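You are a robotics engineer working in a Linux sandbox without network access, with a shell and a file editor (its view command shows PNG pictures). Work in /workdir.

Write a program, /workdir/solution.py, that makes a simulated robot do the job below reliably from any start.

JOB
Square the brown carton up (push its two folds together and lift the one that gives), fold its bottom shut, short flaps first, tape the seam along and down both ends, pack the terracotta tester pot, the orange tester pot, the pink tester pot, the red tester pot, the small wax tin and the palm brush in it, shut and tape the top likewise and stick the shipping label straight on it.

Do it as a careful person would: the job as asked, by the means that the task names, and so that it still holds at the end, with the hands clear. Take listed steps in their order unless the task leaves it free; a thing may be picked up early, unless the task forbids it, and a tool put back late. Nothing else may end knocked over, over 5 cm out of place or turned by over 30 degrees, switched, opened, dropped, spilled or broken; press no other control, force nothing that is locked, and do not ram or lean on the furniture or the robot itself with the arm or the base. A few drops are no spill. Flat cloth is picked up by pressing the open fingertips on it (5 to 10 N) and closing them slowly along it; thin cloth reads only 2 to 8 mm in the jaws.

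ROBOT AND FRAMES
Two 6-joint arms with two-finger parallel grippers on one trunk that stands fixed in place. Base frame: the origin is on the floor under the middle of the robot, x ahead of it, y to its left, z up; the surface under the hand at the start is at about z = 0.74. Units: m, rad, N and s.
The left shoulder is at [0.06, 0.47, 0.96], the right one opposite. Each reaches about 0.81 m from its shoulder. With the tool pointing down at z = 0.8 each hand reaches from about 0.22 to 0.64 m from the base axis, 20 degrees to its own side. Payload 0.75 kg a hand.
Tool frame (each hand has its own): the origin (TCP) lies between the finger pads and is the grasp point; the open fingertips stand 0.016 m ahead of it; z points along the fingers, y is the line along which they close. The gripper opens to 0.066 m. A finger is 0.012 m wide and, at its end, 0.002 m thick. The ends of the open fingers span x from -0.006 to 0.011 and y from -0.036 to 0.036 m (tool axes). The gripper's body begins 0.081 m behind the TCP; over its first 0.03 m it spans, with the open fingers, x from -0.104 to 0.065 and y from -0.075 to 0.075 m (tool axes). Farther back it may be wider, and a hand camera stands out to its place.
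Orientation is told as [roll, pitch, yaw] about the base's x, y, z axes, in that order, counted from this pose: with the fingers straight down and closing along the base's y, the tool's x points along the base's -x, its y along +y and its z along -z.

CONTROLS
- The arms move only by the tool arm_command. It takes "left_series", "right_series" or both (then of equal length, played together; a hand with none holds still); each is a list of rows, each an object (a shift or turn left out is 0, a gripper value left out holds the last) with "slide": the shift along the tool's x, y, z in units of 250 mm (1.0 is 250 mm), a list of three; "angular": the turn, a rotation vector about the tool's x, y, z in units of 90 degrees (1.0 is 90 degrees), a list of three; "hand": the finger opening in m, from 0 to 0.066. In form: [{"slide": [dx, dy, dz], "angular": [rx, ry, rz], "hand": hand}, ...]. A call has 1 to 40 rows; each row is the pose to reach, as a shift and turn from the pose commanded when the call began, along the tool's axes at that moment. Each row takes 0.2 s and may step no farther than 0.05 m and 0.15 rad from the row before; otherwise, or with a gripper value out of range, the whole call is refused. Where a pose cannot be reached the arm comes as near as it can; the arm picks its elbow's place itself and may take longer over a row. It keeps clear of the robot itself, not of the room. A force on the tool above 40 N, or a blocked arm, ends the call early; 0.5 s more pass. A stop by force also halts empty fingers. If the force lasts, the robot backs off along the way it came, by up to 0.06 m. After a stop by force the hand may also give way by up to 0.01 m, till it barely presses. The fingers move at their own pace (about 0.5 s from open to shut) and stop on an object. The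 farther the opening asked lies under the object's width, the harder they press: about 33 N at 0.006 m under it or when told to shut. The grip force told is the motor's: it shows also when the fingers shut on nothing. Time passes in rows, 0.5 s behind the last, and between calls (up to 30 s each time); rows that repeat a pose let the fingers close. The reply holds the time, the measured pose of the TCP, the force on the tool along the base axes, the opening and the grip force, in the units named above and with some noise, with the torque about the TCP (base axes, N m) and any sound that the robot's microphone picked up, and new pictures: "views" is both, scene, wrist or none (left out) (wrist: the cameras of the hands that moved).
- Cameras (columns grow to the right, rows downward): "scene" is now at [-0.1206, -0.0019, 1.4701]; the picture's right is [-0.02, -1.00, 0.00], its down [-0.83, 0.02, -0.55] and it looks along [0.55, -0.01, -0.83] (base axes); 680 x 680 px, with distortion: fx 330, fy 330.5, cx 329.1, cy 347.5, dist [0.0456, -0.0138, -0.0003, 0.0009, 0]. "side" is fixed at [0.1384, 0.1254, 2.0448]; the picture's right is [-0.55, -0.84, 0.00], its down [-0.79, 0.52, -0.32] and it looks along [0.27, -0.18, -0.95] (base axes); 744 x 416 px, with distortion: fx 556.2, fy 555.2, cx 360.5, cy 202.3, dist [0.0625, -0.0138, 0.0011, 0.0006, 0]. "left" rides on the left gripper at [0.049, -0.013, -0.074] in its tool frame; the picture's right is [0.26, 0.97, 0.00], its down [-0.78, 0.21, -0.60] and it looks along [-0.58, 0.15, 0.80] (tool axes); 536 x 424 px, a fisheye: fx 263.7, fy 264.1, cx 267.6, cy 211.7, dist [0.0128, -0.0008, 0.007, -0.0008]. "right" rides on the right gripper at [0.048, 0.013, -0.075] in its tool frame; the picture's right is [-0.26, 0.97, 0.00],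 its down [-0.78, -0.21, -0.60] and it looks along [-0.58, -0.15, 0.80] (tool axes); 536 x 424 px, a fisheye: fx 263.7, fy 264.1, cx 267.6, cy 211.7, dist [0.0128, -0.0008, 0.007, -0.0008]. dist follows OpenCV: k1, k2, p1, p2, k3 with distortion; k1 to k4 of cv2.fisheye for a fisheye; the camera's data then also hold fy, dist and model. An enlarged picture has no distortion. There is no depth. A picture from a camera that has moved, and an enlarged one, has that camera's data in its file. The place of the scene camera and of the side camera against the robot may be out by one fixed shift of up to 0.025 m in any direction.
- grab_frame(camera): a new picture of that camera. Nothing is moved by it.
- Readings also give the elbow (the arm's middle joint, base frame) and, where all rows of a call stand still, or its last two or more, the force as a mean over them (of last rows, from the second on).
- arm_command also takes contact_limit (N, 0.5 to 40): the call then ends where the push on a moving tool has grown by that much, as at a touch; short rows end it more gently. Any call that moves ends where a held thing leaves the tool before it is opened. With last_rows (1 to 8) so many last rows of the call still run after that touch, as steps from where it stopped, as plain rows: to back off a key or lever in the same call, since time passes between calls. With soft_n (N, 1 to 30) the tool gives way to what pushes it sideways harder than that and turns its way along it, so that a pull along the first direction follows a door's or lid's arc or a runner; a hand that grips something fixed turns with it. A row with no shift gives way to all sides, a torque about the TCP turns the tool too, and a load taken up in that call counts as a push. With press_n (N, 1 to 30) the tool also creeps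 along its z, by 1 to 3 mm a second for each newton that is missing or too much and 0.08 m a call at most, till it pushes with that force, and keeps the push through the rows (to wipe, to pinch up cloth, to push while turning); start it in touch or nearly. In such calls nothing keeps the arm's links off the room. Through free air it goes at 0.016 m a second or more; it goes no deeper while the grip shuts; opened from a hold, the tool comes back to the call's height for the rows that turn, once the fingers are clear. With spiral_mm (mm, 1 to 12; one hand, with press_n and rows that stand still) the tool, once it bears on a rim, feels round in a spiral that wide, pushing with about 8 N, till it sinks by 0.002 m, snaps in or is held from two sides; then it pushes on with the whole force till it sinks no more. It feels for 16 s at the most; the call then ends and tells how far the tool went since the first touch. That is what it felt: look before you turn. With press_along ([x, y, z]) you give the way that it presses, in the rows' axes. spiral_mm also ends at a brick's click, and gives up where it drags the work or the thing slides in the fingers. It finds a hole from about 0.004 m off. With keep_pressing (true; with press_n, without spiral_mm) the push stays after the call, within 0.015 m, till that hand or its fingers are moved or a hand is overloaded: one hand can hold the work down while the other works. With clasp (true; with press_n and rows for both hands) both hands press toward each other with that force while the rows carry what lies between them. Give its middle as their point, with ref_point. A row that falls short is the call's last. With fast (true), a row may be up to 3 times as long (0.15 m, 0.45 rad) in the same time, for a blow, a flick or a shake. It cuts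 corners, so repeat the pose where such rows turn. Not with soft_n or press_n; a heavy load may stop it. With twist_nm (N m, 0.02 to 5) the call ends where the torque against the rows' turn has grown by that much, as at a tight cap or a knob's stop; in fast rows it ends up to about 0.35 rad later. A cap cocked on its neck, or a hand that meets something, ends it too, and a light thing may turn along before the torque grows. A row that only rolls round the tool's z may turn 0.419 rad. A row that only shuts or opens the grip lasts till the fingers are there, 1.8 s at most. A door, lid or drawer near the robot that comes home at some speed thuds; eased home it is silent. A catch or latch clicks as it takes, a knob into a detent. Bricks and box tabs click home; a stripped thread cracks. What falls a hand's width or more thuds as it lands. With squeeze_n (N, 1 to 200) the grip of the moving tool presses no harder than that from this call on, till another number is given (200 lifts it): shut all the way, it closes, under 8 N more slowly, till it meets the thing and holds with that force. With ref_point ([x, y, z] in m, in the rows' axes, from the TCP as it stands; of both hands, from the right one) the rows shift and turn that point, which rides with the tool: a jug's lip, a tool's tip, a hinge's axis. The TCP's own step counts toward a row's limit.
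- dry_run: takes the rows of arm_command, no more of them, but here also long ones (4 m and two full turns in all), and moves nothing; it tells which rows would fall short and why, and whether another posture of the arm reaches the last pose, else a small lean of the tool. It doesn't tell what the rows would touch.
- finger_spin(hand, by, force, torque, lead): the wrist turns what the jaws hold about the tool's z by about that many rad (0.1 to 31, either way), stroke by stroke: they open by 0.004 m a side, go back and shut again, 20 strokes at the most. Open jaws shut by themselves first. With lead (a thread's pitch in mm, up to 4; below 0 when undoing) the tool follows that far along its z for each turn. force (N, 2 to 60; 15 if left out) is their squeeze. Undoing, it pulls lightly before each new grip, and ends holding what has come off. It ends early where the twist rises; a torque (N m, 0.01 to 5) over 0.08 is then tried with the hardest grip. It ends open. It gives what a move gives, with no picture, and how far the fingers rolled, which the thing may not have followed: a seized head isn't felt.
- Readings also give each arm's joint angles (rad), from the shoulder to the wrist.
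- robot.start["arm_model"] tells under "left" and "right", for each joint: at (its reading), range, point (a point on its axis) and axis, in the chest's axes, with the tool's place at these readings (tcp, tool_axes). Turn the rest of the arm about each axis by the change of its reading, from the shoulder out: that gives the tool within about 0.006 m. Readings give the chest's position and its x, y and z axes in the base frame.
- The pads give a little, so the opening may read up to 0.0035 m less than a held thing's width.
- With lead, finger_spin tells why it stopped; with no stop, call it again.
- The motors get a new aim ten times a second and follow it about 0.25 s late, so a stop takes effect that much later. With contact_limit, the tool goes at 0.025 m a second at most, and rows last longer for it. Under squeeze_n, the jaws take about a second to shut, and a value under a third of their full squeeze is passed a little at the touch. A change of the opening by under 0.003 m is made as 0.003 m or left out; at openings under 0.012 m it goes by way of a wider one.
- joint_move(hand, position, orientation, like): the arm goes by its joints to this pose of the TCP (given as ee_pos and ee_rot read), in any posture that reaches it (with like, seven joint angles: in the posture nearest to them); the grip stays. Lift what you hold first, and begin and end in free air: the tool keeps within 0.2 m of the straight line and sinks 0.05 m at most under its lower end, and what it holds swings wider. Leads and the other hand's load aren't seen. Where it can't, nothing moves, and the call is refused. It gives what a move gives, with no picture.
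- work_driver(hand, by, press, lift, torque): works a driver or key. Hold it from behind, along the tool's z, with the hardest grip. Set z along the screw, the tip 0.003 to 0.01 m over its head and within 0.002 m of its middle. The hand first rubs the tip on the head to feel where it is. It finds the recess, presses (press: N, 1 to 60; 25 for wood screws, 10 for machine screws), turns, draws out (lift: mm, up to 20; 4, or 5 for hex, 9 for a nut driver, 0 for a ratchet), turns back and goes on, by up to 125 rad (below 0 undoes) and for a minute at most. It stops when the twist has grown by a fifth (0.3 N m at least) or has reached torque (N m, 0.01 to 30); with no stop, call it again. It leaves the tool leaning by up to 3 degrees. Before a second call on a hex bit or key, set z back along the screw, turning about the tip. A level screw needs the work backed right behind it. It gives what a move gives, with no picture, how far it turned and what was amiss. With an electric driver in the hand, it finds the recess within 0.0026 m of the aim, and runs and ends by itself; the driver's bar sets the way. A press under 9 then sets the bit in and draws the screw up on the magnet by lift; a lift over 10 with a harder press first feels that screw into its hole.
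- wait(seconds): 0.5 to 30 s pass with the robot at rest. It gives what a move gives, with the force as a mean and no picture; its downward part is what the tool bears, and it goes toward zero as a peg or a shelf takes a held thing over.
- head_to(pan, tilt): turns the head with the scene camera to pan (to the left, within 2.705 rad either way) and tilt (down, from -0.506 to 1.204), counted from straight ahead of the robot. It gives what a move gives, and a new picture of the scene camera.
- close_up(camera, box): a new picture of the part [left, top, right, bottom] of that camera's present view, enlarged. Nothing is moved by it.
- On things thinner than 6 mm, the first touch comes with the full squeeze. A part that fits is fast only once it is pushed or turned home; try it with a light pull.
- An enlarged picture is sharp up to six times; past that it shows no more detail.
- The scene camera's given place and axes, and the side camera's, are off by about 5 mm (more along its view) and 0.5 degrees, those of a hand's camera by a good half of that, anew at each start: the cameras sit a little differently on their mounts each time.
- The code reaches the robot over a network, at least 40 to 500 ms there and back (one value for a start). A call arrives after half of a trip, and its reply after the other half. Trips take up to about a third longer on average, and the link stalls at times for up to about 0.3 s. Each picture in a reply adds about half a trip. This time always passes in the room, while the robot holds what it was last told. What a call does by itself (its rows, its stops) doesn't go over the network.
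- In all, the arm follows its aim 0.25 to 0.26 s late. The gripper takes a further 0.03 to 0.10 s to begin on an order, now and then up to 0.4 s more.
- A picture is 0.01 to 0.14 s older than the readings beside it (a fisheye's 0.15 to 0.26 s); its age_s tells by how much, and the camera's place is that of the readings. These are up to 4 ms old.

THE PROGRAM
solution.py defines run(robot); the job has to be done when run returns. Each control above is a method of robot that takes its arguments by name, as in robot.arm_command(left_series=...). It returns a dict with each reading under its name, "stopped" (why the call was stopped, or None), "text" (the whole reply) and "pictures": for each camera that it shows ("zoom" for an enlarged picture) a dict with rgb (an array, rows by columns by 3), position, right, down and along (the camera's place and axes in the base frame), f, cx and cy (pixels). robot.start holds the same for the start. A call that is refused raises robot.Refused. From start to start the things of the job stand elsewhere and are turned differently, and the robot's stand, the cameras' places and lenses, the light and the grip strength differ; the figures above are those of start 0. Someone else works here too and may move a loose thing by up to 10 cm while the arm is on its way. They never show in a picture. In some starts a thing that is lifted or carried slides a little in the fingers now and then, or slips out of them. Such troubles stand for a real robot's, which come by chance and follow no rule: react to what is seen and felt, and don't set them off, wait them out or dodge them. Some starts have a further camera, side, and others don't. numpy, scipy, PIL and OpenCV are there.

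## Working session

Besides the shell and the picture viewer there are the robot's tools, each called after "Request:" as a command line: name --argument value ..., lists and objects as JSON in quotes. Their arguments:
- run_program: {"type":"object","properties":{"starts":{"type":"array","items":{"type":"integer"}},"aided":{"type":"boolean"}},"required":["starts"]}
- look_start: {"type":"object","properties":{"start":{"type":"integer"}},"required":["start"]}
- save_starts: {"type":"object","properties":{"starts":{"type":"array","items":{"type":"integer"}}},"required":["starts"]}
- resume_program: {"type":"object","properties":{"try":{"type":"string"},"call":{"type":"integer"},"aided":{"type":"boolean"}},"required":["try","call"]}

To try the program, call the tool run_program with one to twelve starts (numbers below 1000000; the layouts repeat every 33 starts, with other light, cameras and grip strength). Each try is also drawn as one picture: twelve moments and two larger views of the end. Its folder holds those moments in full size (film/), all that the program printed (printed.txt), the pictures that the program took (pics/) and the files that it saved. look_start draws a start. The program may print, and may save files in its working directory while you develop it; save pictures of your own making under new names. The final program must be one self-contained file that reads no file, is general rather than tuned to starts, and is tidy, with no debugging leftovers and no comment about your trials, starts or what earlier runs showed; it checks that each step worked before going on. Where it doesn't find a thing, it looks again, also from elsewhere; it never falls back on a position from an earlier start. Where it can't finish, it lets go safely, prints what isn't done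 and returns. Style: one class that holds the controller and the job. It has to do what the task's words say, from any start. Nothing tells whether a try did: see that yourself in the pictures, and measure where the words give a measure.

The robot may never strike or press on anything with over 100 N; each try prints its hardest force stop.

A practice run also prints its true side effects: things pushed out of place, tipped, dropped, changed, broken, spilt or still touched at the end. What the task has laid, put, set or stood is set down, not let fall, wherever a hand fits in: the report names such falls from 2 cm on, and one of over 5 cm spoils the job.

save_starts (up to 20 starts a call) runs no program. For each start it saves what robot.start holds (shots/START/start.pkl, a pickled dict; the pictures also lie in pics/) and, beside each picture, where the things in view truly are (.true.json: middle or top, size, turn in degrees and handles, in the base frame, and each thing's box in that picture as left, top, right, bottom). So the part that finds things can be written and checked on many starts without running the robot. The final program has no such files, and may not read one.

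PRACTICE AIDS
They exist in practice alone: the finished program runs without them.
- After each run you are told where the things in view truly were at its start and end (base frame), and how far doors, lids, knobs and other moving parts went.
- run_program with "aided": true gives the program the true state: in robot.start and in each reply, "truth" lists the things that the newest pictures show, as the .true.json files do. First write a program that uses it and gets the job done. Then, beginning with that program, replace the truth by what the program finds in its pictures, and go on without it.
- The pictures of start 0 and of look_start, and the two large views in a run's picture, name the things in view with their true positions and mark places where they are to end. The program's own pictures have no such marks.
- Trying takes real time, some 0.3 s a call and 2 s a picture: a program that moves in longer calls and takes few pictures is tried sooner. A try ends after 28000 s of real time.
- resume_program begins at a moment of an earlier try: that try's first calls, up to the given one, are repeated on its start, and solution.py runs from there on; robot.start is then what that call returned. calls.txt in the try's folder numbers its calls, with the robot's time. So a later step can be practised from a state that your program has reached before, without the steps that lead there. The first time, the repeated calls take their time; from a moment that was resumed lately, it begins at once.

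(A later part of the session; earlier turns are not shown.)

```bash
cd /workdir && cat src/30_ctrl.py && cat src/60_tape.py
```

```text
class CartonJob:
    """The controller of the two arms and the steps of the job."""

    def __init__(self, robot):
        self.robot = robot
        self.now = robot.start
        self.errors = dict.fromkeys(CAMERAS, Errors(np.zeros(6), np.zeros(6), np.zeros(3)))
        self.aim = {hand: self.pose(hand) for hand in HANDS}
        self.sent = dict(self.aim)
        self.q = {hand: self.joints(hand) for hand in HANDS}
        self.way = {hand: np.zeros(6) for hand in HANDS}
        self.push = {hand: np.zeros(3) for hand in HANDS}
        self.trim = {hand: np.zeros(3) for hand in HANDS}
        self.contact, self.felt = dict.fromkeys(HANDS, TIP), np.zeros(3)
        self.heard, self.tables, self.lens = [], {}, None
        self.things, self.packed, self.box, self.filled = {}, [], [], np.zeros(len(PLACES))
        self.carried, self.slipped, self.upset = None, None, False
        self.gun, self.gun_home, self.gun_away, self.in_hand = None, None, False, None
        self.flat = self.label = self.rim = self.axis = self.skew = None

    # ------------------------------------------------------------------ moving

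    def call(self, name, **arguments):
        reply = getattr(self.robot, name)(**arguments)
        if "left_ee_pos" in reply:
            self.now = reply
        for line in reply["text"].splitlines():
            self.heard += line[7:].split(", ") if line.startswith("heard: ") else []
        return reply

    def take_hold(self):
        """Commands each hand to where it is, so that the commanded pose is known."""
        for hand in HANDS:
            self.start_afresh(hand)
            self.set_joints(hand)

    def start_afresh(self, hand):
        self.aim[hand], self.sent[hand] = self.pose(hand), self.read_pose(hand)
        self.q[hand] = self.joints(hand) + self.errors[hand].joints
        self.way[hand], self.push[hand], self.trim[hand] = np.zeros(6), np.zeros(3), np.zeros(3)

    def joints(self, hand):
        return np.delete(self.now[hand + "_joint angles"], 2) * JOINT_SIGN[hand]

    def read_pose(self, hand):
        angles = self.now[hand + "_ee_rot"]
        return vec(*self.now[hand + "_ee_pos"]), Rotation.from_euler("xyz", angles).as_matrix() @ TOOL_DOWN

    def pose(self, hand):
        """Where the TCP truly is."""
        return corrected(hand, self.joints(hand), self.errors[hand], *self.read_pose(hand))

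    def pose_at(self, hand, q):
        p, R = arm_chain(hand, q)[:2]
        return p + self.errors[hand].base, R

    def postures(self, hand, p, R):
        return postures(hand, p - self.errors[hand].base, R)

    def opening(self, hand):
        return self.now[hand + "_opening"]

    def held_back(self, hand):
        """How far the tool's working point rests from where it was sent."""
        (p, R), (aim_p, aim_R) = self.pose(hand), self.aim[hand]
        return p - aim_p + (R - aim_R) @ self.contact[hand]

    def rows_for(self, paths, speed, spin):
        """Cuts the hands' waypoints (place, axes, opening, push; None keeps) into rows that are played together."""
        rows = {hand: [] for hand in paths}
        at = {hand: (*self.aim[hand], None, self.push[hand]) for hand in paths}
        for points in zip(*paths.values()):
            legs, count = {}, 1
            for hand, point in zip(paths, points):
                p, R, opening, push = (*point, None, None)[:4]
                p = at[hand][0] if p is None else np.asarray(p, float)
                R = at[hand][1] if R is None else R
                push = at[hand][3] if push is None else push + np.zeros(3)
                legs[hand] = (p - at[hand][0], rotvec(at[hand][1].T @ R), opening, push - at[hand][3])
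                count = max(count, np.linalg.norm(legs[hand][0]) / min(0.2 * speed, 0.034),
                            np.linalg.norm(legs[hand][1]) / min(0.2 * spin, 0.105), np.linalg.norm(legs[hand][3]) / 2)
            count = int(np.ceil(count - 1e-6))
            for hand, (shift, twist, opening, more) in legs.items():
                p, R, _, push = at[hand]
                rows[hand] += [(p + t * shift, R @ Rotation.from_rotvec(t * twist).as_matrix(), opening, push + t * more)
                               for t in np.linspace(0, 1, count + 1)[1:]]
                at[hand] = rows[hand][-1]
        return rows

    def led_rows(self, hand, rows):
        """The rows, each with the pose to command so that the lagging joints arrive there, the joints' way and their angles."""
        q, way, led = self.q[hand], self.way[hand], []
        for p, R, opening, push, *given in rows:
            nxt = given[0] if given else eased_joints(hand, p + self.trim[hand] - self.errors[hand].base, R, q)
            if joint_margin(nxt) < min(0.01, joint_margin(q)):
                raise RuntimeError(f"the {hand} hand can't reach {np.round(p, 3)}")
            way, q = np.clip(way + (nxt - q) / 0.002, -1, 1), nxt
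            ask = q - self.errors[hand].joints - joint_lag(hand, q, way, -push, self.contact[hand])
            led.append(Row(arm_chain(hand, ask)[:2], (p, R), opening, push, way, q))
        return led

    def short_rows(self, led):
        """Splits the rows that step farther than the robot allows."""
        short = {hand: [] for hand in led}
        for rows in zip(*led.values()):
            froms = [short[hand][-1].sent if short[hand] else self.sent[hand] for hand in led]
            count = int(max(steps_between(start, row.sent, 0.048, 0.145) for start, row in zip(froms, rows))) + 1
            for hand, start, row in zip(led, froms, rows):
                short[hand] += [row._replace(sent=between(start, row.sent, t)) for t in np.linspace(0, 1, count + 1)[1:]]
        return short

    def play(self, rows, **options):
        """Sends the rows; raises where the robot stops short."""
        led = self.short_rows({hand: self.led_rows(hand, rows[hand]) for hand in rows})
        while any(led.values()):
            count = min([40] + [k for hand in led for k, row in enumerate(led[hand][:40])
                                if np.linalg.norm(rotvec(self.sent[hand][1].T @ row.sent[1])) > 2.8])
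            series = {}
            for hand in led:
                p, R = self.sent[hand]
                series[hand + "_series"] = [
                    {"slide": (R.T @ (row.sent[0] - p) / 0.25).tolist(), "angular": (rotvec(R.T @ row.sent[1]) / (np.pi / 2)).tolist(),
                     **({} if row.opening is None else {"hand": float(row.opening)})} for row in led[hand][:count]]
            reply = self.call("arm_command", **series, **options)
            for hand in led:
                self.sent[hand], self.aim[hand], _, self.push[hand], self.way[hand], self.q[hand] = led[hand][:count][-1]
                del led[hand][:count]
            short = [hand for hand in led if f"{hand} hand out of reach" in reply["text"]
                     and steps_between(self.pose(hand), self.aim[hand], 0.015, 0.08) > 1]
            if reply["stopped"] or short:
                for hand in short or HANDS:
                    self.start_afresh(hand)
                raise RuntimeError(reply["stopped"] or f"the {short[0]} hand fell short")

    def follow(self, paths, speed=0.15, spin=0.5, rest=0, **options):
        rows = self.rows_for(paths, speed, spin)
        self.play({hand: series + series[-1:] * rest for hand, series in rows.items()}, **options)

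    def make_up(self, hand):
        """From now on commands a hand farther by as much as it rests short."""
        self.trim[hand] = np.clip(self.trim[hand] - np.clip(self.held_back(hand), -0.01, 0.01), -0.02, 0.02)
        self.follow({hand: [(None, None)]}, rest=1)

    def ease(self, hand):
        self.trim[hand] = np.zeros(3)
        self.felt = self.felt * (hand == "left")

    def move(self, hand, p=None, R=None, opening=None, push=None, **options):
        self.follow({hand: [(p, R, opening, push)]}, **options)

    def shift(self, hand, by, **options):
        self.move(hand, self.aim[hand][0] + by, **options)

    def grip(self, hand, opening, **options):
        self.move(hand, opening=opening, rest=2, **options)

    def posture_for(self, hand, path):
        """The joint angles at a path's first waypoint from which the arm follows it best, and how well."""
        rated = [(min(path_margin(hand, q, path), 0.3) - 0.01 * np.abs(q - self.q[hand]).sum(), q)
                 for q in self.postures(hand, *path[0][:2])]
        return max(rated, key=lambda entry: entry[0], default=(-1.0, None))

    def best_of(self, hand, paths):
        return max(paths, key=lambda path: self.posture_for(hand, path)[0])

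    def raised(self, hand, q, lift):
        """The joint angles with the TCP higher; where that is out of reach, the whole arm is raised at its shoulder."""
        p, R = self.pose_at(hand, q)
        for higher in self.postures(hand, p + lift * Z, R)[:1]:
            return np.r_[higher[:3], q[3:]] if joint_margin(np.r_[higher[:3], q[3:]]) > 0.01 else q
        return q - 2 * lift * np.eye(6)[1]

    def swing(self, paths, opening=None, speed=0.2, over=()):
        """Takes hands through free air, and over blocks, to the first waypoints of their paths, evenly in their joints."""
        for hand, path in paths.items():
            start, end = self.q[hand], self.posture_for(hand, path)[1]
            if joint_margin(end) < 0.01:
                raise RuntimeError(f"the {hand} hand can't reach {np.round(path[0][0], 3)}")
            steps = np.linspace(start, end, int(np.abs(end - start).max() / 0.08) + 2)
            poses = [self.pose_at(hand, q) for q in steps]
            sunk = np.linspace(poses[0][0][2], poses[-1][0][2], len(steps)) - [p[2] for p, _ in poses]
            lifts = np.maximum(sunk, maximum_filter1d([lift_over(*pose, over) for pose in poses], 3))
            steps = [self.raised(hand, q, lift) for q, lift in zip(steps, lifts)] + [end]
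            self.lead_joints(hand, steps[int(lifts[0] == 0):len(lifts) + int(lifts[-1] > 0)], opening, speed)
            self.set_joints(hand)

    def lead_joints(self, hand, steps, opening=None, speed=0.2, spin=0.6):
        """Leads an arm through joint angles; the forearm doesn't roll while the wrist passes its straight posture."""
        self.ease(hand)
        steps = np.array([self.q[hand], *steps])
        bend = steps[:, 4] - self.errors[hand].joints[4]
        if bend[0] * bend[-1] < 0:
            straight = np.abs(bend) < 0.2
            straight[[0, -1]] = False
            roll = np.interp(0, *(column[np.argsort(bend)] for column in (bend, steps[:, 3])))
            steps[straight, 5] += steps[straight, 3] - roll
            steps[straight, 3] = roll
        rows = []
        for start, end in zip(steps, steps[1:]):
            count = max(steps_between(arm_chain(hand, start), arm_chain(hand, end), min(0.2 * speed, 0.034), min(0.2 * spin, 0.105)),
                        np.abs(end - start).max() / 0.2)
            rows += [(*self.pose_at(hand, q), opening, self.push[hand], q) for q in np.linspace(start, end, int(count) + 2)[1:]]
        self.play({hand: rows})

    def set_joints(self, hand):
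        """Ends the drift that rows gather, by a joint move to the pose that is commanded already."""
        p, R = self.sent[hand]
        try:
            self.call("joint_move", hand=hand, position=p.tolist(),
                      like=np.insert((self.q[hand] - self.errors[hand].joints) * JOINT_SIGN[hand], 2, 0).tolist(),
                      orientation=Rotation.from_matrix(R @ TOOL_DOWN).as_euler("xyz").tolist())
        except self.robot.Refused:
            self.q[hand] = min(self.postures(hand, *self.aim[hand]), key=lambda q: np.abs(q - self.joints(hand)).sum(), default=self.q[hand])

    def approach(self, paths, opening=None, over=(), **options):
        """Swings to the paths' first waypoints and follows the others."""
        self.swing(paths, opening, over=over)
        self.follow({hand: path[1:] for hand, path in paths.items()}, **options)

    # ------------------------------------------------------------------ taping

    def hold_seam(self):
        """The left hand takes the shut flaps over from the right one, and they walk along till it is near the middle."""
        def left(along, up, push=None, tilt=52):
            return reaching("left", self.on_box(along, 0, up), tilt, 0.05, push)

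        right = self.over_seam
        self.follow({"left": [left(-0.15, 0.04, tilt=80), left(-0.13, 0.04, tilt=58), left(-0.085, 0.012)]}, speed=0.08)
        self.follow({"left": [left(-0.085, 0.003, -8 * Z)]}, speed=0.03)
        self.follow({"right": [right(-0.01, 0.015, 0), right(0.06, 0.015), right(0.06, 0.003, -8 * Z)]}, speed=0.08)
        self.follow({"left": [left(-0.085, 0.015, 0), left(-0.04, 0.015), left(-0.04, 0.003, -12 * Z)]}, speed=0.08)
        self.follow({"right": [right(0.06, 0.02, 0), right(0.16, 0.1)]})

    def take_gun(self):
        """Takes the gun by its handle, once the hand's camera has seen it there."""
        def holding(up, back=0.0):
            roller, G = gun_pose(self.gun)
            return tipped(roller + G @ (GUN_GRIP + up * Z - back * slant(X, 30)), G @ leaning(0, 30))

        self.find_gun()
        self.approach({"right": [holding(0.14), holding(0.05, 0.03)]}, 0.05, self.box_ground(0))
        self.make_up("right")
        self.gun = self.confirm("right", "tape gun", lambda x: gun_parts(*gun_pose(x)), self.gun, GUN_LEVEL, 0.4)
        self.follow({"right": [holding(0.02, 0.03), holding(0)]}, speed=0.06)
        self.make_up("right")
        self.grip("right", 0.0)
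        if not 0.015 < self.opening("right") < 0.027:
            raise RuntimeError("the fingers missed the tape gun")
        self.hold_gun(GUN_HELD)
        self.gun_away = True
        self.swing({"right": [holding(0.16)]}, speed=0.08)

    def hold_gun(self, hold):
        """Notes the hand's pose in the gun's axes, from its tilt and the fingertips' shift."""
        R = leaning(0, hold[0])
        self.in_hand = (GUN_GRIP + hold[1:] - R @ TIP, R)
        self.contact["right"] = -R.T @ self.in_hand[0]

    def measure_gun(self):
        """Sees how the gun has settled in the fingers."""
        def model(hold):
            G = R @ leaning(0, hold[0]).T
            return gun_parts(p + R @ TIP - G @ (GUN_GRIP + hold[1:]), G)

        p, R = self.pose("right")
        middle = p + R @ self.contact["right"] / 2
        top = top_view(self.look_close(middle, 0.45), middle, 0.45, 0.001, self.hiding())
        hold, quality = fit([top], model, GUN_HELD, (12, 0.01, 0.004, 0.002), (24, 16, 12, 8, 6, 4, 3, 2, 2))
        if quality < 0.5:
            raise RuntimeError("the tape gun isn't in the hand as it should be")
        self.hold_gun(hold)
        if np.abs((hold - GUN_HELD) / (15, 0.025, 0.015, 0.015)).max() > 1:
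            raise RuntimeError("the tape gun slid in the fingers")

    def gun_at(self, along, up, lean, push=None):
        """A waypoint that has the roller on the seam's line and the handle leaning toward the box's right end."""
        nose = slant(-self.axis, lean)
        G = np.stack([nose, np.cross(np.cross(self.axis, Z), nose), np.cross(self.axis, Z)], axis=1)
        return self.on_box(along, 0, up) + G @ self.in_hand[0], G @ self.in_hand[1], None, push

    def flip_wrist(self, to):
        """Takes the right wrist through its straight posture to a waypoint while the roller stays in its place."""
        start, roller = self.q["right"], self.contact["right"]
        end = next(q for q in self.postures("right", *to[:2]) if q[4] * start[4] < 0)
        places = [p + R @ roller for p, R in (self.aim["right"], to[:2])]
        steps, q = [], start
        for t in np.linspace(0, 1, 25)[1:]:
            wrist = (start + t * (end - start))[3:]

            def miss(arm):
                p, R = self.pose_at("right", np.r_[arm, wrist])
                return p + R @ roller - places[0] - t * (places[1] - places[0])

            q = np.r_[least_squares(miss, q[:3]).x, wrist]
            steps.append(q)
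        self.lead_joints("right", steps, spin=0.3)

    def roll(self, *path, speed=0.04):
        """Leads the roller through places (along, up) with a lean and a push (toward the left end, downward)."""
        return self.follow({"right": [self.gun_at(along, up, lean, -leftward * self.axis - down * Z)
                                      for along, up, lean, leftward, down in path]}, speed=speed)

    def roll_on(self, way, *path):
        """Like roll; at each place it steers back to the path, and makes up for where the surface turns out to be."""
        for place in path:
            self.roll(place)
            off = self.held_back("right")
            felt = np.clip(off @ way, -0.01, 0.008) * way
            self.trim["right"] = self.trim["right"] + felt - self.felt - np.clip(0.6 * (off - off @ way * way), -0.004, 0.004)
            self.felt = felt

    def start_strip(self):
        """Sticks the tape on the right end, and rolls it up and over the edge till it holds the flaps."""
        self.swing({"right": [self.gun_at(0.2, 0.03, 52), self.gun_at(0.13, -TAPE_DOWN, 52), self.gun_at(0.12, 0.03, 35)]})
        self.roll((0.17, 0.015, 52, 0, 0), speed=0.08)
        self.measure_gun()
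        self.roll((ON_END + 0.025, 0, 52, 0, 0), (ON_END + 0.012, -TAPE_DOWN - 0.004, 52, 0, 0), speed=0.08)
        self.make_up("right")
        self.heard.clear()
        self.roll_on(-self.axis, *((ON_END, up - TAPE_DOWN, 54 + 150 * up, 3, 0) for up in (0.004, 0.012, 0.022)))
        self.heard = [sound for sound in self.heard if sound != "snap"]
        self.roll((ON_END, -0.003, 60, 3, 0))
        self.ease("right")
        self.roll((ON_END + 0.003, 0.012, 52, 0, 0), (ON_END - 0.004, ON_TOP + 0.016, 35, 0, 0))
        self.flip_wrist(self.gun_at(ON_END - 0.008, ON_TOP + 0.016, -20))
        self.roll((LENGTH / 2 - 0.001, ON_TOP + 0.012, -20, 0, 0))
        self.make_up("right")
        self.roll_on(-Z, *((along, ON_TOP, -20, 0, 3.5) for along in (0.107, 0.098, 0.085, 0.068)))
        if "rip" not in self.heard or "snap" in self.heard:
            raise RuntimeError("the tape didn't take on the box")

    def on_left_end(self, out, down, *push):
        """A place for the roller, with the gun as square to the wall as the arm allows: that spares the grip."""
        def free(lean):
            p, R = self.gun_at(-ON_END - out, -down, lean)[:2]
            reach = joint_margin(arm_joints("right", p - self.errors["right"].base, R, self.q["right"]))
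            return reach > 0.08 and clearance(hand_points(p, R, 0.022), [PLATFORM]) > -0.013

        return -ON_END - out, -down, next(filter(free, range(-76, -62)), -62), *push

    def turn_corner(self):
        """Presses the tape on the left end just under its edge, and once more higher up where it doesn't take."""
        self.ease("right")
        self.roll((-ON_END - 0.008, ON_TOP + 0.006, -50, 0, 0), (-ON_END - 0.012, -0.006, -62, 0, 0))
        for first in (0.015, 0.008):
            self.roll(self.on_left_end(0.012, first - 0.003, 0, 0))
            self.make_up("right")
            self.heard.clear()
            self.roll_on(self.axis, *(self.on_left_end(0, down, -2.5, 0.5) for down in np.arange(first, 0.03, 0.007)))
            if "rip" in self.heard:
                return
            self.roll(self.on_left_end(0.012, 0.029, 0, 0))
            self.ease("right")

    def finish_strip(self):
        """Rolls the tape on along the seam and down the left end, where the gun's blade cuts it."""
        def holding(up, push=None):
            return tipped(self.on_box(-0.06, 0.066, up), leaning(bearing(self.axis) - 41, 60), 0.01, push)

        self.follow({"left": [reaching("left", self.on_box(-0.045, 0, 0.02), 52, push=0),
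                              reaching("left", self.on_box(-0.12, 0.04, 0.06), 45)]})
        self.approach({"left": [holding(0.03), holding(0.003, -15 * Z)]}, speed=0.05)
        self.roll_on(-Z, *((along, ON_TOP, -20, 0, 3.5) for along in (0.02, -0.03, -0.075, -0.103)))
        self.turn_corner()
        self.roll_on(self.axis, *(self.on_left_end(0, down, -2.5, 0.5) for down in (0.037, TAPE_DOWN - 0.003)))
        self.roll((-ON_END, -TAPE_DOWN, -36, -2, 0))
        self.roll((-ON_END - 0.03, 0.01 - TAPE_DOWN, -36, 0, 0), (-ON_END - 0.03, 0.06, -30, 0, 0), (0.03, 0.08, -20, 0, 0), speed=0.1)
        self.follow({"left": [holding(0.03, 0)]})
        self.park("left")

    def raise_gun(self):
        """Takes the upright gun from wherever it is at the box to above its right end."""
        p, R = self.aim["right"]
        roller = p + R @ self.contact["right"]
        self.ease("right")
        self.move("right", p + max(self.rim[2] + 0.06 - roller[2], 0) * Z, push=0, speed=0.08)
        if R @ self.in_hand[1].T[:, 0] @ self.axis > 0:
            self.roll((0.06, 0.08, -20, 0, 0), speed=0.1)
            self.flip_wrist(self.gun_at(0.08, 0.08, 25))
        self.roll((0.2, 0.06, 40, 0, 0), speed=0.15)

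    def put_gun_back(self):
        roller, G = gun_pose(self.gun_home)
        p, R = roller + G @ self.in_hand[0], G @ self.in_hand[1]
        self.swing({"right": [(p + 0.16 * Z, R)]})
        self.swing({"right": [(p + 0.03 * Z, R), (p, R)]}, speed=0.1)
        self.contact["right"] = TIP
        self.make_up("right")
        self.move("right", p - 0.002 * Z, speed=0.03)
        self.grip("right", 0.05)
        self.gun, self.gun_away, self.in_hand = self.gun_home, False, None
        self.ease("right")
        self.move("right", p + 0.015 * Z - 0.03 * R[:, 2])
        self.swing({"right": [(p + 0.16 * Z, R)]})

    def tidy_gun(self):
        """Picks a gun that has slipped out of the hand up and lays it back in its place."""
        if self.gun_away:
            self.take_gun()
            self.put_gun_back()
            self.park("right")

    def taped(self, view, along, up):
        """The share of places on the seam's line where the colour is warmer than that of the card beside them."""
        points = [[self.on_box(a, across, u) for across in (-0.045, -0.008, 0.008, 0.045)] for a, u in np.broadcast(along, up)]
        tone = sample(smooth(view), project(view, points)) / view["table"]
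        warm = (tone[..., 0] - tone[..., 2]) / tone.sum(axis=-1)
        return np.mean(warm[:, 1:3].min(axis=1) > warm[:, ::3].min(axis=1) + 0.06)

    def strip_whole(self):
        """Looks whether the tape lies on the seam and on both ends."""
        end, down = LENGTH / 2 + CARD, np.linspace(-0.008, -0.03, 8)
        self.swing({"right": [looking(self.on_box(end, 0, -0.02), bearing(self.axis) + 180, 42, 0.19)]}, OPEN)
        right = self.taped(self.look("right"), end, down)
        self.park()
        view = self.look_close(self.rim, 0.36)
        return min(right, self.taped(view, np.linspace(-0.1, 0.1, 30), 0.003), self.taped(view, -end, down)) > 0.8
```

```bash
cd /workdir && cat exp/dev.py | head -120; cat b.sh; cat exp/e92.py; cat src/55_flaps.py; cat src/45_carry.py
```

```text
import json, pickle, time
DRY=False
np.set_printoptions(precision=3,suppress=True,linewidth=170)
def log(*a):
    with open('log.txt','a') as f: f.write(' '.join(str(x) for x in a)+'\n')
def err(a,t): return '' if t is None else 'err %d %d %.1f'%(*mm((a-t)[:2]),wrap(a[2]-t[2],180))
def mm(v): return np.round(np.asarray(v,float)*1000).astype(int)
NAMES={'terracotta tester pot':'terracotta pot','orange tester pot':'orange pot','pink tester pot':'pink pot','red tester pot':'red pot','small wax tin':'wax tin','palm brush':'palm brush'}
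_fit=fit; LF=(np.zeros(4),0)
def fit(*a,**k):
    global LF
    LF=_fit(*a,**k); return LF
class Dev(CartonJob):
    SKIP=('measure_gun','turn_corner','swing','roll_on','play','tip_of','robot','now','T','watch','follow','approach','roll')
    watch=None; quiet=True; rolling=False
    def follow(s,*a,**k):
        r=super().follow(*a,**k)
        if s.watch: s.zoom(*s.watch)
        if s.rolling and 'right' in a[0]: roller(s)
        return r
    def __init__(s,robot):
        s.n=0; s.T={}; s.t0=time.time()
        super().__init__(robot)
        if RESUME:
            d=pickle.loads(RESUME); s.__dict__.update(d); s.box=d.get('box',[]); s.errors={c:Errors(*t) for c,t in d['errors'].items()} if 'errors' in d else {c:Errors(d['mounts'][c],d['offsets'].get(c),np.zeros(3)) for c in CAMERAS}; s.gun_home=d.get('gun_home',s.gun); s.gun_away=d.get('gun_away',s.in_hand is not None); s.quiet=True; s.rolling=False; s.t0=time.time(); s.things={n:(p[:2] if len(p)==3 and p[2]==TABLE else p) for n,p in s.things.items()}
    def dump(s):
        d={k:v for k,v in s.__dict__.items() if k not in s.SKIP}
        d['errors']={c:tuple(e) for c,e in s.errors.items()}
        def strip(v):
            if isinstance(v,dict): return {k:(strip(x) if k!='rgb' else np.zeros(x.shape[:2]+(0,),np.uint8)) for k,x in v.items() if k!='smooth'}
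            return v
        with open('state.pk','ab') as f: pickle.dump((s.n,pickle.dumps(strip(d))),f)
    def call(s,name,**a):
        s.dump(); h=len(s.heard)
        r=super().call(name,**a); s.n+=1
        if DRY: s.heard.append('rip')
        if r.get('truth') is not None and r.get('pictures'):
            s.T={t['name'].replace('brown carton ',''):t for t in r['truth']}
            with open('truth.pk','ab') as f: pickle.dump((s.n,s.T),f)
        if name=='arm_command':
            extra=[l[:160] for l in r['text'].split('\n') if not l.startswith(('time_s','left_','right_','chest','head pan','left joints','right joints','stops so','heard'))]
            if any(extra): log(f'   #{s.n}',extra)
        if s.heard[h:] and not s.rolling and (not s.quiet or set(s.heard[h:])-{'rip'}): log(f'   #{s.n} heard',s.heard[h:])
        return r
    def state(s,h):
        p,R=s.pose(h); L=s.now
        log(f"#{s.n} t={L['time_s']:.0f} {h[0]} tip={p+R@TIP} d={mm(s.held_back(h))} dR={np.round(np.degrees(rotvec(R@s.aim[h][1].T))).astype(int)} F={np.round(L[h+'_force']).astype(int)} o={L[h+'_opening']*1000:.1f} g={L[h+'_grasp_force']:.0f}")
    def play(s,rows,**o):
        super().play(rows,**o)
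        if not s.quiet:
            for h in rows: s.state(h)
    def set_joints(s,h):
        j=s.joints(h); t=s.now['time_s']; q=s.q[h]; super().set_joints(h); far=np.abs(j+s.errors[h].joints-q).max()
        if far>.2 or s.now['stopped']: log(f"#{s.n} joints {h[0]} by {far:.2f} in {s.now['time_s']-t:.1f}s",mm(s.held_back(h)),s.now['stopped'] or '')
    def zoom(s,P,size):
        v=s.look_close(np.array(P,float),size); s.rolling or s.truth(); return v
    def truth(s):
        T=s.T
        if T: log(f'  @{s.n}',' | '.join(f"{n} {t.get('centre',t.get('top'))} y{t.get('yaw')} t{t.get('tilt')}" for n,t in T.items() if n in('brown carton','red tape gun')),'|',
            ' '.join(f"{n[0].upper()}{n.split()[1][0]}={t['now']:.0f}" for n,t in sorted(T.items()) if 'now' in t and n.split()[0] in('left','right','front','back')))
    def find_flat(s):
        v=super().find_flat(); t=trueflat(s); log(f'  #{s.n} flat',s.flat,err(s.flat,t)); return v
    def find_gun(s):
        super().find_gun(); t=truegun(s); log(f'  #{s.n} gun',s.gun,err(s.gun,t))
    def find_label(s):
        super().find_label(); t=s.T.get('shipping label'); log(f'  #{s.n} label',s.label,err(s.label,t and vec(*t['centre'][:2],t['yaw']+90)))
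    def look_close(s,*a):
        v=super().look_close(*a); s.TT={**getattr(s,'TT',{}),**{NAMES[k]:t for k,t in s.T.items() if k in NAMES}}; return v
    def find_things(s,*a):
        s.seeks=''
        try: super().find_things(*a)
        finally: log('  seeks',s.seeks)
        log(f'  #{s.n} things',' '.join(f"{n[:3]}{mm(p[:2]).tolist()}"+(f"L{p[2]:.0f}" if len(p)>2 else '')+(f"e{mm(p[:2]-s.TT[n]['centre'][:2]).tolist()}" if n in s.TT else '') for n,p in s.things.items()).replace(', ',','))
    def seek(s,tops,model,others,*a):
        r=super().seek(tops,model,others,*a); s.seeks=getattr(s,'seeks','')[-200:]+' %s%d'%('-' if r[0] is None else 'L' if len(r[0])>2 and a[0]<.2 else '',100*LF[1]); return r
    def lower(s,*a):
        r=super().lower(*a); log(f'  #{s.n} lowered to',mm(r),'at',mm(a[2][:2])); return r
    def fit_box(s,*a):
        r=super().fit_box(*a); s.qs+=' %d/%d'%(100*r[1],100*r[2]); return r
    def find_box(s,*a):
        s.qs=''
        try: r=super().find_box(*a)
        except RuntimeError: log('  q',s.qs); s.truth(); raise
        log(f'  #{s.n} box',s.rim,round(bearing(s.axis),1),'q%s skew %.1f'%(s.qs,s.skew),*tuple(r),boxerr(s,r.lying)); s.truth(); return r
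    def measure_gun(s):
        try: super().measure_gun()
        finally: log('  hold q %.2f'%LF[1],round(LF[0][0],1),mm(LF[0][1:])); roller(s)
    def taped(s,*a):
        r=super().taped(*a); r==1 or log('  taped',round(r,2),a[1] if np.ndim(a[1])==0 else 'top'); return r
    def check_label(s):
        try: super().check_label()
        finally: q=(LF[1],LF[0][2]-bearing(s.axis),level_of(LF[0]-s.rim,0)@turn(Z,bearing(s.axis))); t=s.T.get('shipping label'); log('  label q %.2f yaw %.1f'%q[:2],mm(q[2][:2]),t and (t['yaw'],t.get('tilt'),t['centre']),round(bearing(s.axis),1))
    def confirm(s,h,name,model,guess,*a):
        try: p=super().confirm(h,name,model,guess,*a)
        except RuntimeError: log('  confirm q %.2f'%LF[1]); raise
        t=truegun(s) if name=='tape gun' else next((vec(*s.T[k]['centre']) for k in NAMES if NAMES[k]==name and k in s.T),None)
        log(f'  #{s.n} confirm',mm((p-guess)[:2]),'q %.2f'%LF[1],'' if t is None else 'err %s'%mm(p[:2]-t[:2])); return p
def traced(name):
    def f(s,*a,**k):
        log(f"#{s.n} t={s.now['time_s']:.0f} real={time.time()-s.t0:.0f} > {name}",*[x if isinstance(x,(str,int)) else np.round(x,3) for x in a if isinstance(x,(str,int,float)) or getattr(x,'ndim',0)==1])
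        try: return getattr(CartonJob,name)(s,*a,**k)
        except RuntimeError as e: log(f'#{s.n} !! {name}:',e); raise
    return f
for _n in 'pick drag_flat turn_flat open_carton reopen_carton stand_up lay_down fold_short_flaps fold_long_flaps hold_seam take_gun start_strip finish_strip put_gun_back let_go stick_label'.split():
    if hasattr(CartonJob,_n): setattr(Dev,_n,traced(_n))
class Dry(Dev):
    def find_box(s,shape,*a):
        h=WIDTH/2+CARD if shape.lying else HEIGHT/2+(FLAP if shape.lower==0 else .001); s.rim=level_of(s.rim,TABLE+h+(not shape.lying)*HEIGHT/2); s.skew=0; return shape
    def find_things(s,*a): pass
    find_gun=find_label=find_flat=find_things
    def confirm(s,h,name,model,guess,*a): s.w=THINGS[name].grip[0] if name in THINGS else .02; return guess
    def opening(s,h): o=s.now[h+'_opening']; return o if o>0 else getattr(s,'w',.02)
    def taped(s,*a): return 1.
    def held_back(s,h): return np.zeros(3)
    def check_label(s): pass
    measure_gun=check_label
    def free_spots(s,name,zones): return [np.r_[x,y,t] for x in np.arange(.3,.6,.02) for y in np.arange(-.1,.1,.02) if clearance(vec(x,y,TABLE)[None],s.hurdles())>.05 for t in ([()] if len(s.things[name])==2 else range(0,180,20))]
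def run(robot):
    b=(Dry if DRY else Dev)(robot)
#!/bin/bash
# b.sh expfile [run[_startN] call]
cd /workdir
python3 - "$@" <<'P'
import sys,pickle,glob
a=sys.argv[1:]; R=None
if len(a)>1:
    r=a[1].split('_'); d=glob.glob(f'runs/{int(r[0]):03d}_'+('start'+r[1] if len(r)>1 else '*'))[0]; n=int(a[2])
    with open(d+'/state.pk','rb') as f:
        while True:
            try: k,s=pickle.load(f)
            except EOFError: break
            if k==n: R=s
    assert R; print(d,n)
src=''.join(open(f).read() for f in sorted(glob.glob('src/[0-8]*.py')))
open('solution.py','w').write(src+f'\nRESUME={R!r}\n'+open('exp/dev.py').read()+open('exp/'+a[0]+'.py').read())
P
[ -n "$2" ] && python3 tools/dry.py
def script(b):
    r=b.turn_corner
    def tc():
        r(); b.rolling=True; b.watch=(b.on_box(-.08,0,.0),.5); b.heard.clear(); b.hn=0
        b.roll_on(b.axis,*((-ON_END,-.036,l,-f,.5) for l,f in ((-70,2.5),(-73,2.5),(-76,2.5),(-70,2.5),(-70,4.5),(-70,6.5),(-70,9),(-70,2.5))))
    b.turn_corner=tc
    b.finish_strip(); del b.turn_corner; b.watch=None; b.rolling=False
    b.zoom(b.rim,.36)

    # ------------------------------------------------------------------ folding the flaps

    def on_box(self, along, across, up):
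        """A point from the middle of the box's rim: toward its right end, toward its far side and upward."""
        return self.rim + along * self.axis + across * np.cross(Z, self.axis) + up * Z

    def on_flap(self, outward, angle, radius, aside=0.0):
        """A point on the outer face of the flap that is hinged toward outward, and the push that folds it."""
        long = abs(outward @ self.axis) < 0.5
        hinge = self.rim + (LONG_HINGE * outward if long else SHORT_HINGE * outward - 0.004 * Z)
        inward = slant(-outward, 90 - angle)
        moment = (1.4 if long else 1.0) * np.interp(angle, (0, 15, 90), (0, 0.17, 0.23))
        return hinge + radius * slant(-outward, 180 - angle) - CARD / 2 * inward + aside, moment / radius * inward

    def fold_short_flaps(self):
        """Both hands fold a flap each; the right hand's open fingers end holding both down."""
        aside = 0.02 * np.cross(Z, self.axis)

        def left(angle, up=0.0):
            point, push = self.on_flap(-self.axis, angle, 0.068 - max(angle, 0) / 6000, aside)
            return reaching("left", point + (up + 0.003 * sin(angle)) * Z, 72 - max(angle, 0) * 0.09, 0.04, push)

        def right(angle, up=0.0):
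            point, push = self.on_flap(self.axis, angle, 0.075, aside)
            R = turn(self.axis, -max(angle, 0) / 14) @ frame(slant(self.axis, max(angle, 0) / 16), -self.axis)
            return tipped(point + OPEN / 2 * R[:, 1] + up * Z, R, OPEN, push)

        self.approach({"left": [left(-20, 0.05), left(-8)], "right": [right(-8, 0.04), right(-8)]})
        self.follow({"left": [left(angle) for angle in (0, 15, 30, 45, 60, 75, 90, 96, 96)],
                     "right": [right(angle) for angle in (0, 15, 30, 45, 58, 68, 76, 85, 96)]}, speed=0.05)
        self.follow({"left": [reaching("left", self.on_box(-0.11, 0.01, 0.025), 63, push=0),
                              reaching("left", self.on_box(-0.17, -0.02, 0.06), 80, 0.03)],
                     "right": [(None, None, None, -5.5 * Z)] * 2})

    def fold_long_flaps(self):
        """The left hand turns the near flap by its corner, the right hand pushes the far one over it."""
        across, upright = np.cross(Z, self.axis), leaning(bearing(self.axis), 0)

        def left(angle, back=0.0, opening=None, push=None):
            R = turn(self.axis, -angle) @ leaning(bearing(self.axis), 80)
            point = self.on_flap(-across, angle, 0.064, -0.086 * self.axis)[0] + CARD / 2 * R[:, 1]
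            return tipped(point - back * R[:, 2], R, opening, push)

        def right(angle, up=0.0):
            point, push = self.on_flap(across, angle, np.interp(angle, (0, 60, 90), (0.073, 0.066, 0.05)), -0.01 * self.axis)
            return tipped(point - OPEN / 2 * across + up * Z, upright, OPEN, push)

        self.follow({"left": [left(0, 0.05, 0.03), left(0)]}, speed=0.1)
        self.grip("left", 0.0)
        self.follow({"left": [left(angle, push=-3 * Z) for angle in (15, 30)]}, speed=0.05)
        self.follow({"left": [left(angle, push=-3 * Z) for angle in (45, 55)]}, speed=0.05)
        self.follow({"right": [(self.aim["right"][0] + 0.02 * Z + 0.008 * across, None, 0.05, 0),
                               tipped(self.on_box(0.02, 0.04, 0.1), leaning(bearing(self.axis) + 90, 0))],
                     "left": [left(60), left(65)]})
        self.follow({"right": [right(-8, 0.03), right(-8)]})
        for angles in ((0, 15, 30), (45, 60, 68)):
            steps = [right(angle) for angle in angles]
            self.follow({"right": steps, "left": [left(65, push=-3 * Z - step[3] * [1, 1, 0] * 0.7) for step in steps]}, speed=0.05)
        self.follow({"left": [left(65, 0, 0.012, 0), left(65, 0.004), left(65, 0.06)]}, speed=0.08)

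    def over_seam(self, along, up, push=None):
        return tipped(self.on_box(along, 0, up), leaning(bearing(self.axis), 0), OPEN, push)

    def press_seam(self):
        self.follow({"right": [self.over_seam(-0.01, 0.002, -12 * Z)]}, speed=0.04)

    # ------------------------------------------------------------------ moving the things

    def box_ground(self, flaps=FLAP):
        return [] if self.rim is None else [block(self.rim, self.rim[2] + flaps, CARD, (LENGTH / 2, WIDTH / 2), self.axis)]

    def fixtures(self):
        """The label's feeder and the tape gun as it lies, as blocks."""
        blocks = []
        if self.label is not None:
            blocks += [block(self.label + 0.014 * heading(self.label[2]), LABEL_LEVEL, 0, (0.072, 0.06), heading(self.label[2]))]
        if self.gun is not None:
            roller, G = gun_pose(self.gun)
            blocks += [block(roller + G @ GUN_ROLL, 0.797, 0.054), block(roller + G @ vec(-0.23, 0.0345, 0), 0.785, 0, (0.065, 0.011), G[:, 0]),
                       block(roller + G @ vec(-0.03, 0.015, 0), 0.795, 0.02, (0.03, 0), G @ heading(-27))]
        return blocks

    def thing_ground(self, name):
        thing, place = THINGS[name], self.things[name]
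        if len(place) == 2:
            return block(place, TABLE + thing.height, thing.width / 2)
        return block(place, TABLE + thing.width, 0, (thing.height / 2, thing.width / 2), heading(place[2]))

    def hurdles(self, but=None):
        return self.box_ground() + self.fixtures() + [self.thing_ground(name) for name in self.things if name != but]

    @staticmethod
    def holding(name, place, R, up=0.0):
        """A waypoint that has the pads at the grip of a thing, so far above a place on the table."""
        level = THINGS[name].grip[1] if len(place) == 2 else THINGS[name].width / 2
        return level_of(place, TABLE + level + up) - R @ PAD, R

    @staticmethod
    def gape(name):
        return min(OPEN, THINGS[name].width + 0.015)

    def grasp(self, hand, name, place, tilt, rise, slack=18, least=0.003):
        """The best axes of the tool, at a tilt, with which a hand can come down on a thing and lift it; None if there are none."""
        rated, others = [], self.hurdles(name) + [PLATFORM]
        for aside in range(-180, 180, 6):
            toward = bearing(level_of(place, 0) - SHOULDER[hand]) + aside
            askew = 0 if len(place) == 2 else abs(wrap(toward - place[2], 180))
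            if askew <= slack:
                path = [self.holding(name, place, leaning(toward, tilt), up) for up in (rise, 0)]
                reach = min((path_margin(hand, q, path) for q in postures(hand, *path[0])[:1]), default=-1.0)
                room = clearance(hand_points(*path[1], self.gape(name)), others) if reach > 0.03 else -1.0
                if room > least:
                    rated.append((min(room, 0.02) / 0.02 + min(reach, 0.2) / 0.4 - abs(aside) / 400 - askew / 40, path[0][1]))
        return max(rated, key=lambda entry: entry[0], default=(0, None))[1]

    def pick(self, hand, name, R, rise):
        """Takes a thing by its grip, once the hand's camera has seen it there."""
        thing, over, place = THINGS[name], self.hurdles(), self.things.pop(name)
        self.approach({hand: [self.holding(name, place, R, up) for up in (max(rise, 0.09), 0.06)]}, self.gape(name), over)
        self.make_up(hand)
        eye = self.aim[hand][0] + R @ HAND_CAMERA
        place = self.confirm(hand, name, lambda x: thing_parts(name, x, eye), place, TABLE + thing.height / 2, 0.2)
        self.follow({hand: [self.holding(name, place, R, 0.035)]}, speed=0.08)
        self.make_up(hand)
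        self.follow({hand: [self.holding(name, place, R)]}, speed=0.06)
        self.grip(hand, 0.0, squeeze_n=22)
        if not thing.grip[0] - 0.009 < self.opening(hand) < thing.width + 0.006:
            raise RuntimeError(f"the fingers missed the {name}")
        self.carried, self.slipped = (hand, name, place, R), None
        self.ease(hand)
        self.follow({hand: [self.holding(name, place, R, 0.02)]}, speed=0.05)
        self.follow({hand: [self.holding(name, place, R, rise)]}, speed=0.12)

    def lower(self, hand, name, place, R, rise, floor=0.0):
        """Takes a held thing over a place and lowers it till it rests; gives the height at which it does."""
        def at(up):
            return self.holding(name, place, R, up)

        self.swing({hand: [at(rise), at(floor)]}, speed=0.15, over=self.hurdles())
        self.make_up(hand)
        for up in (0.075, 0.055, 0.04, 0.025, 0.012, 0.001, -0.009, -0.016):
            if floor + up < rise:
                self.follow({hand: [at(floor + up)]}, speed=0.08 if up > 0.07 else 0.04)
                if up > 0.07:
                    self.make_up(hand)
                elif self.held_back(hand)[2] > 0.007:
                    up += self.held_back(hand)[2]
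                    self.follow({hand: [at(floor + up - 0.002)]})
                    break
        return floor + up

    def release(self, hand, name, rise):
        if self.opening(hand) < 0.02:
            raise RuntimeError(f"the {name} was lost")
        self.grip(hand, THINGS[name].width + 0.009, squeeze_n=200)
        self.carried = None
        self.shift(hand, rise * Z, speed=0.1)
        self.ease(hand)

    def put(self, hand, name, place, R):
        self.release(hand, name, 0.09 - self.lower(hand, name, place, R, 0.035))
        self.things[name] = place

    def free_spots(self, name, zones):
        """Places on the bare table, clear of zones, where a thing can stand or lie as it does."""
        others = self.hurdles(name)
        leftmost = max([self.label[1] + 0.03] + [place[1] for place in self.things.values()])
        turns = [()] if len(self.things[name]) == 2 else range(0, 180, 20)
        for top in self.table_views(TABLE):
            bare = cv2.blur(top["seen"]["table"], (33, 33))[::10, ::10] > 0.9
            for spot in top["grid"][::10, ::10][bare]:
                if 0.285 < spot[0] < 0.62 and spot[1] < leftmost and clearance(spot[None], zones) > 0 and clearance(spot[None], others) > 0.05:
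                    yield from (np.r_[spot[:2], yaw] for yaw in turns)

    def shift_thing(self, name, spots):
        """Sets a thing on the first of the spots that a hand can take it to."""
        def takings(least):
            every = [(hand, tilt, self.grasp(hand, name, self.things[name], tilt, 0.09, least=least))
                     for hand in HANDS for tilt in (15, 30, 38, 46, 54)]
            return [way for way in every if way[2] is not None]

        ways = takings(0.003) or takings(-0.004)
        for spot in spots:
            for hand, tilt, taking in ways:
                putting = self.grasp(hand, name, spot, tilt, 0.09, 3)
                if putting is not None:
                    self.pick(hand, name, taking, 0.035)
                    self.put(hand, name, spot, putting)
                    return self.park(hand, over=self.hurdles())
        raise RuntimeError(f"no hand can move the {name} aside")
```

```bash
cd /workdir && awk '/^#?2(4[0-9]|[5-8][0-9]) /' runs/139_start14/log.txt | cut -c1-220 | head -70; head -5 runs/139_start14/log.txt | cut -c1-200
```

```text
#245 t=514 real=417 > take_gun
#257 !! take_gun: stopped in row 7 (right hand): the held thing left the tool; the commanded pose is now the measured one
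#257 t=533 real=441 > let_go right
#261 t=540 real=448 > take_gun
#274 t=561 real=476 > start_strip
  #8 flat [  0.484  -0.274 -68.356] err 22 -14 0.5
  #53 flat [  0.484  -0.274 -68.329] err 22 -14 0.5
  #56 gun [ 0.437 -0.542  3.596] err 2 -2 -0.4
  #59 label [ 0.615  0.056 12.32 ] err -3 -3 0.3
  #60 flat [  0.462  -0.262 -68.364] err 0 -2 0.5
```

```bash
cd /workdir && grep -n "" runs/139_start14/log.txt | sed -n '/#245/,$p' | cut -c1-220 | head -50; ls runs/139_start14/film | head -30; sed -n '240,300p' runs/139_start14/calls.txt | cut -c1-120
```

```text
43:  #245 box [ 0.391 -0.182  0.922] -59.8 q 93/10 skew 3.1 (90, 90) 0 False err -1 -1 0 0.8 n4
44:  @245 brown carton [0.32, -0.221, 0.871] y-60.0 t90 | Bb=90 Bw=92 Fb=90 Lb=90 Lt=0 Lw=88 Rb=90
45:#245 t=514 real=417 > take_gun
46:  #248 gun [ 0.437 -0.542  3.557] 
47:  #253 confirm [-4 -1] q 0.69 err [-2 -3]
48:   #257 ['stopped in row 7 (right hand): the held thing left the tool; the commanded pose is now the measured one']
49:#257 !! take_gun: stopped in row 7 (right hand): the held thing left the tool; the commanded pose is now the measured one
50:#257 t=533 real=441 > let_go right
51:#261 t=540 real=448 > take_gun
52:  #264 gun [ 0.452 -0.531  4.564] 
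53:  #269 confirm [-4 -1] q 0.69 err [-2 -4]
54:#274 t=561 real=476 > start_strip
55:  hold q 0.86 40.3 [-4  0  0]
56:  #279 [161  22   6] true [160  21  10] ax [-4 -3] lean 53 rot [ 0  0 -1] F [ 9  6 -5] box 1 o21.6
57:#293 !! start_strip: the tape didn't take on the box
58:#293 t=601 real=527 > let_go right
59:#297 t=614 real=542 > put_gun_back
60:#312 t=652 real=583 > take_gun
61:  #315 gun [ 0.438 -0.542  3.095] 
62:  #320 confirm [-4 -1] q 0.69 err [-1 -3]
63:#325 t=674 real=611 > start_strip
64:  hold q 0.82 43.3 [-5  3  1]
65:  #330 [160  34   7] true [163  33   6] ax [-6 -4] lean 52 rot [ 0 -1  0] F [10  6 -5] box -56 o21.6
66:#345 !! start_strip: the tape didn't take on the box
67:#345 t=715 real=660 > let_go right
68:#349 t=728 real=675 > put_gun_back
69:#364 t=764 real=715 > take_gun
70:  #367 gun [ 0.438 -0.54   4.532] 
71:  #372 confirm [-3 -1] q 0.69 err [-2 -4]
72:#377 t=785 real=746 > start_strip
73:  hold q 0.85 41.5 [-4  2  1]
74:  #382 [160  26   7] true [161  28   8] ax [-6 -3] lean 52 rot [1 0 0] F [10  6 -5] box -57 o21.6
75:#396 !! start_strip: the tape didn't take on the box
76:#396 t=825 real=793 > let_go left
77:#400 t=834 real=802 > let_go right
78:#404 t=847 real=813 > put_gun_back
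79:end #419 t=884 real=843
00_0s.png
01_39s.png
02_66s.png
03_109s.png
04_138s.png
05_200s.png
06_251s.png
07_362s.png
08_478s.png
09_668s.png
10_785s.png
11_884s.png
240 502.9 s arm_command
241 506.2 s arm_command
242 508.7 s arm_command
243 513.4 s arm_command
244 514.3 s joint_move
245 514.5 s close_up
246 515.0 s close_up
247 515.3 s close_up
248 518.2 s close_up
249 521.5 s arm_command
250 522.4 s joint_move
251 523.7 s arm_command
252 524.7 s arm_command
253 524.9 s grab_frame
254 527.4 s arm_command
255 528.7 s arm_command
256 530.2 s arm_command
257 532.7 s arm_command
258 534.0 s arm_command
259 536.3 s arm_command
260 539.0 s arm_command
261 539.9 s joint_move
262 540.1 s close_up
263 540.4 s close_up
264 543.6 s close_up
265 547.0 s arm_command
266 547.9 s joint_move
267 549.2 s arm_command
268 550.2 s arm_command
269 550.4 s grab_frame
270 552.9 s arm_command
271 554.0 s arm_command
272 555.5 s arm_command
273 560.4 s arm_command
274 561.3 s joint_move
275 570.0 s arm_command
276 572.5 s arm_command
277 573.4 s joint_move
278 574.7 s arm_command
279 574.9 s close_up
280 577.0 s arm_command
281 578.1 s arm_command
282 579.2 s arm_command
283 580.1 s arm_command
284 580.9 s arm_command
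285 582.2 s arm_command
286 586.2 s arm_command
287 594.7 s arm_command
288 595.8 s arm_command
289 596.9 s arm_command
290 597.9 s arm_command
291 599.0 s arm_command
292 600.1 s arm_command
293 601.4 s arm_command
294 602.9 s arm_command
295 604.0 s arm_command
296 612.5 s arm_command
297 614.4 s arm_command
298 621.5 s arm_command
299 622.8 s arm_command
300 623.6 s joint_move
```

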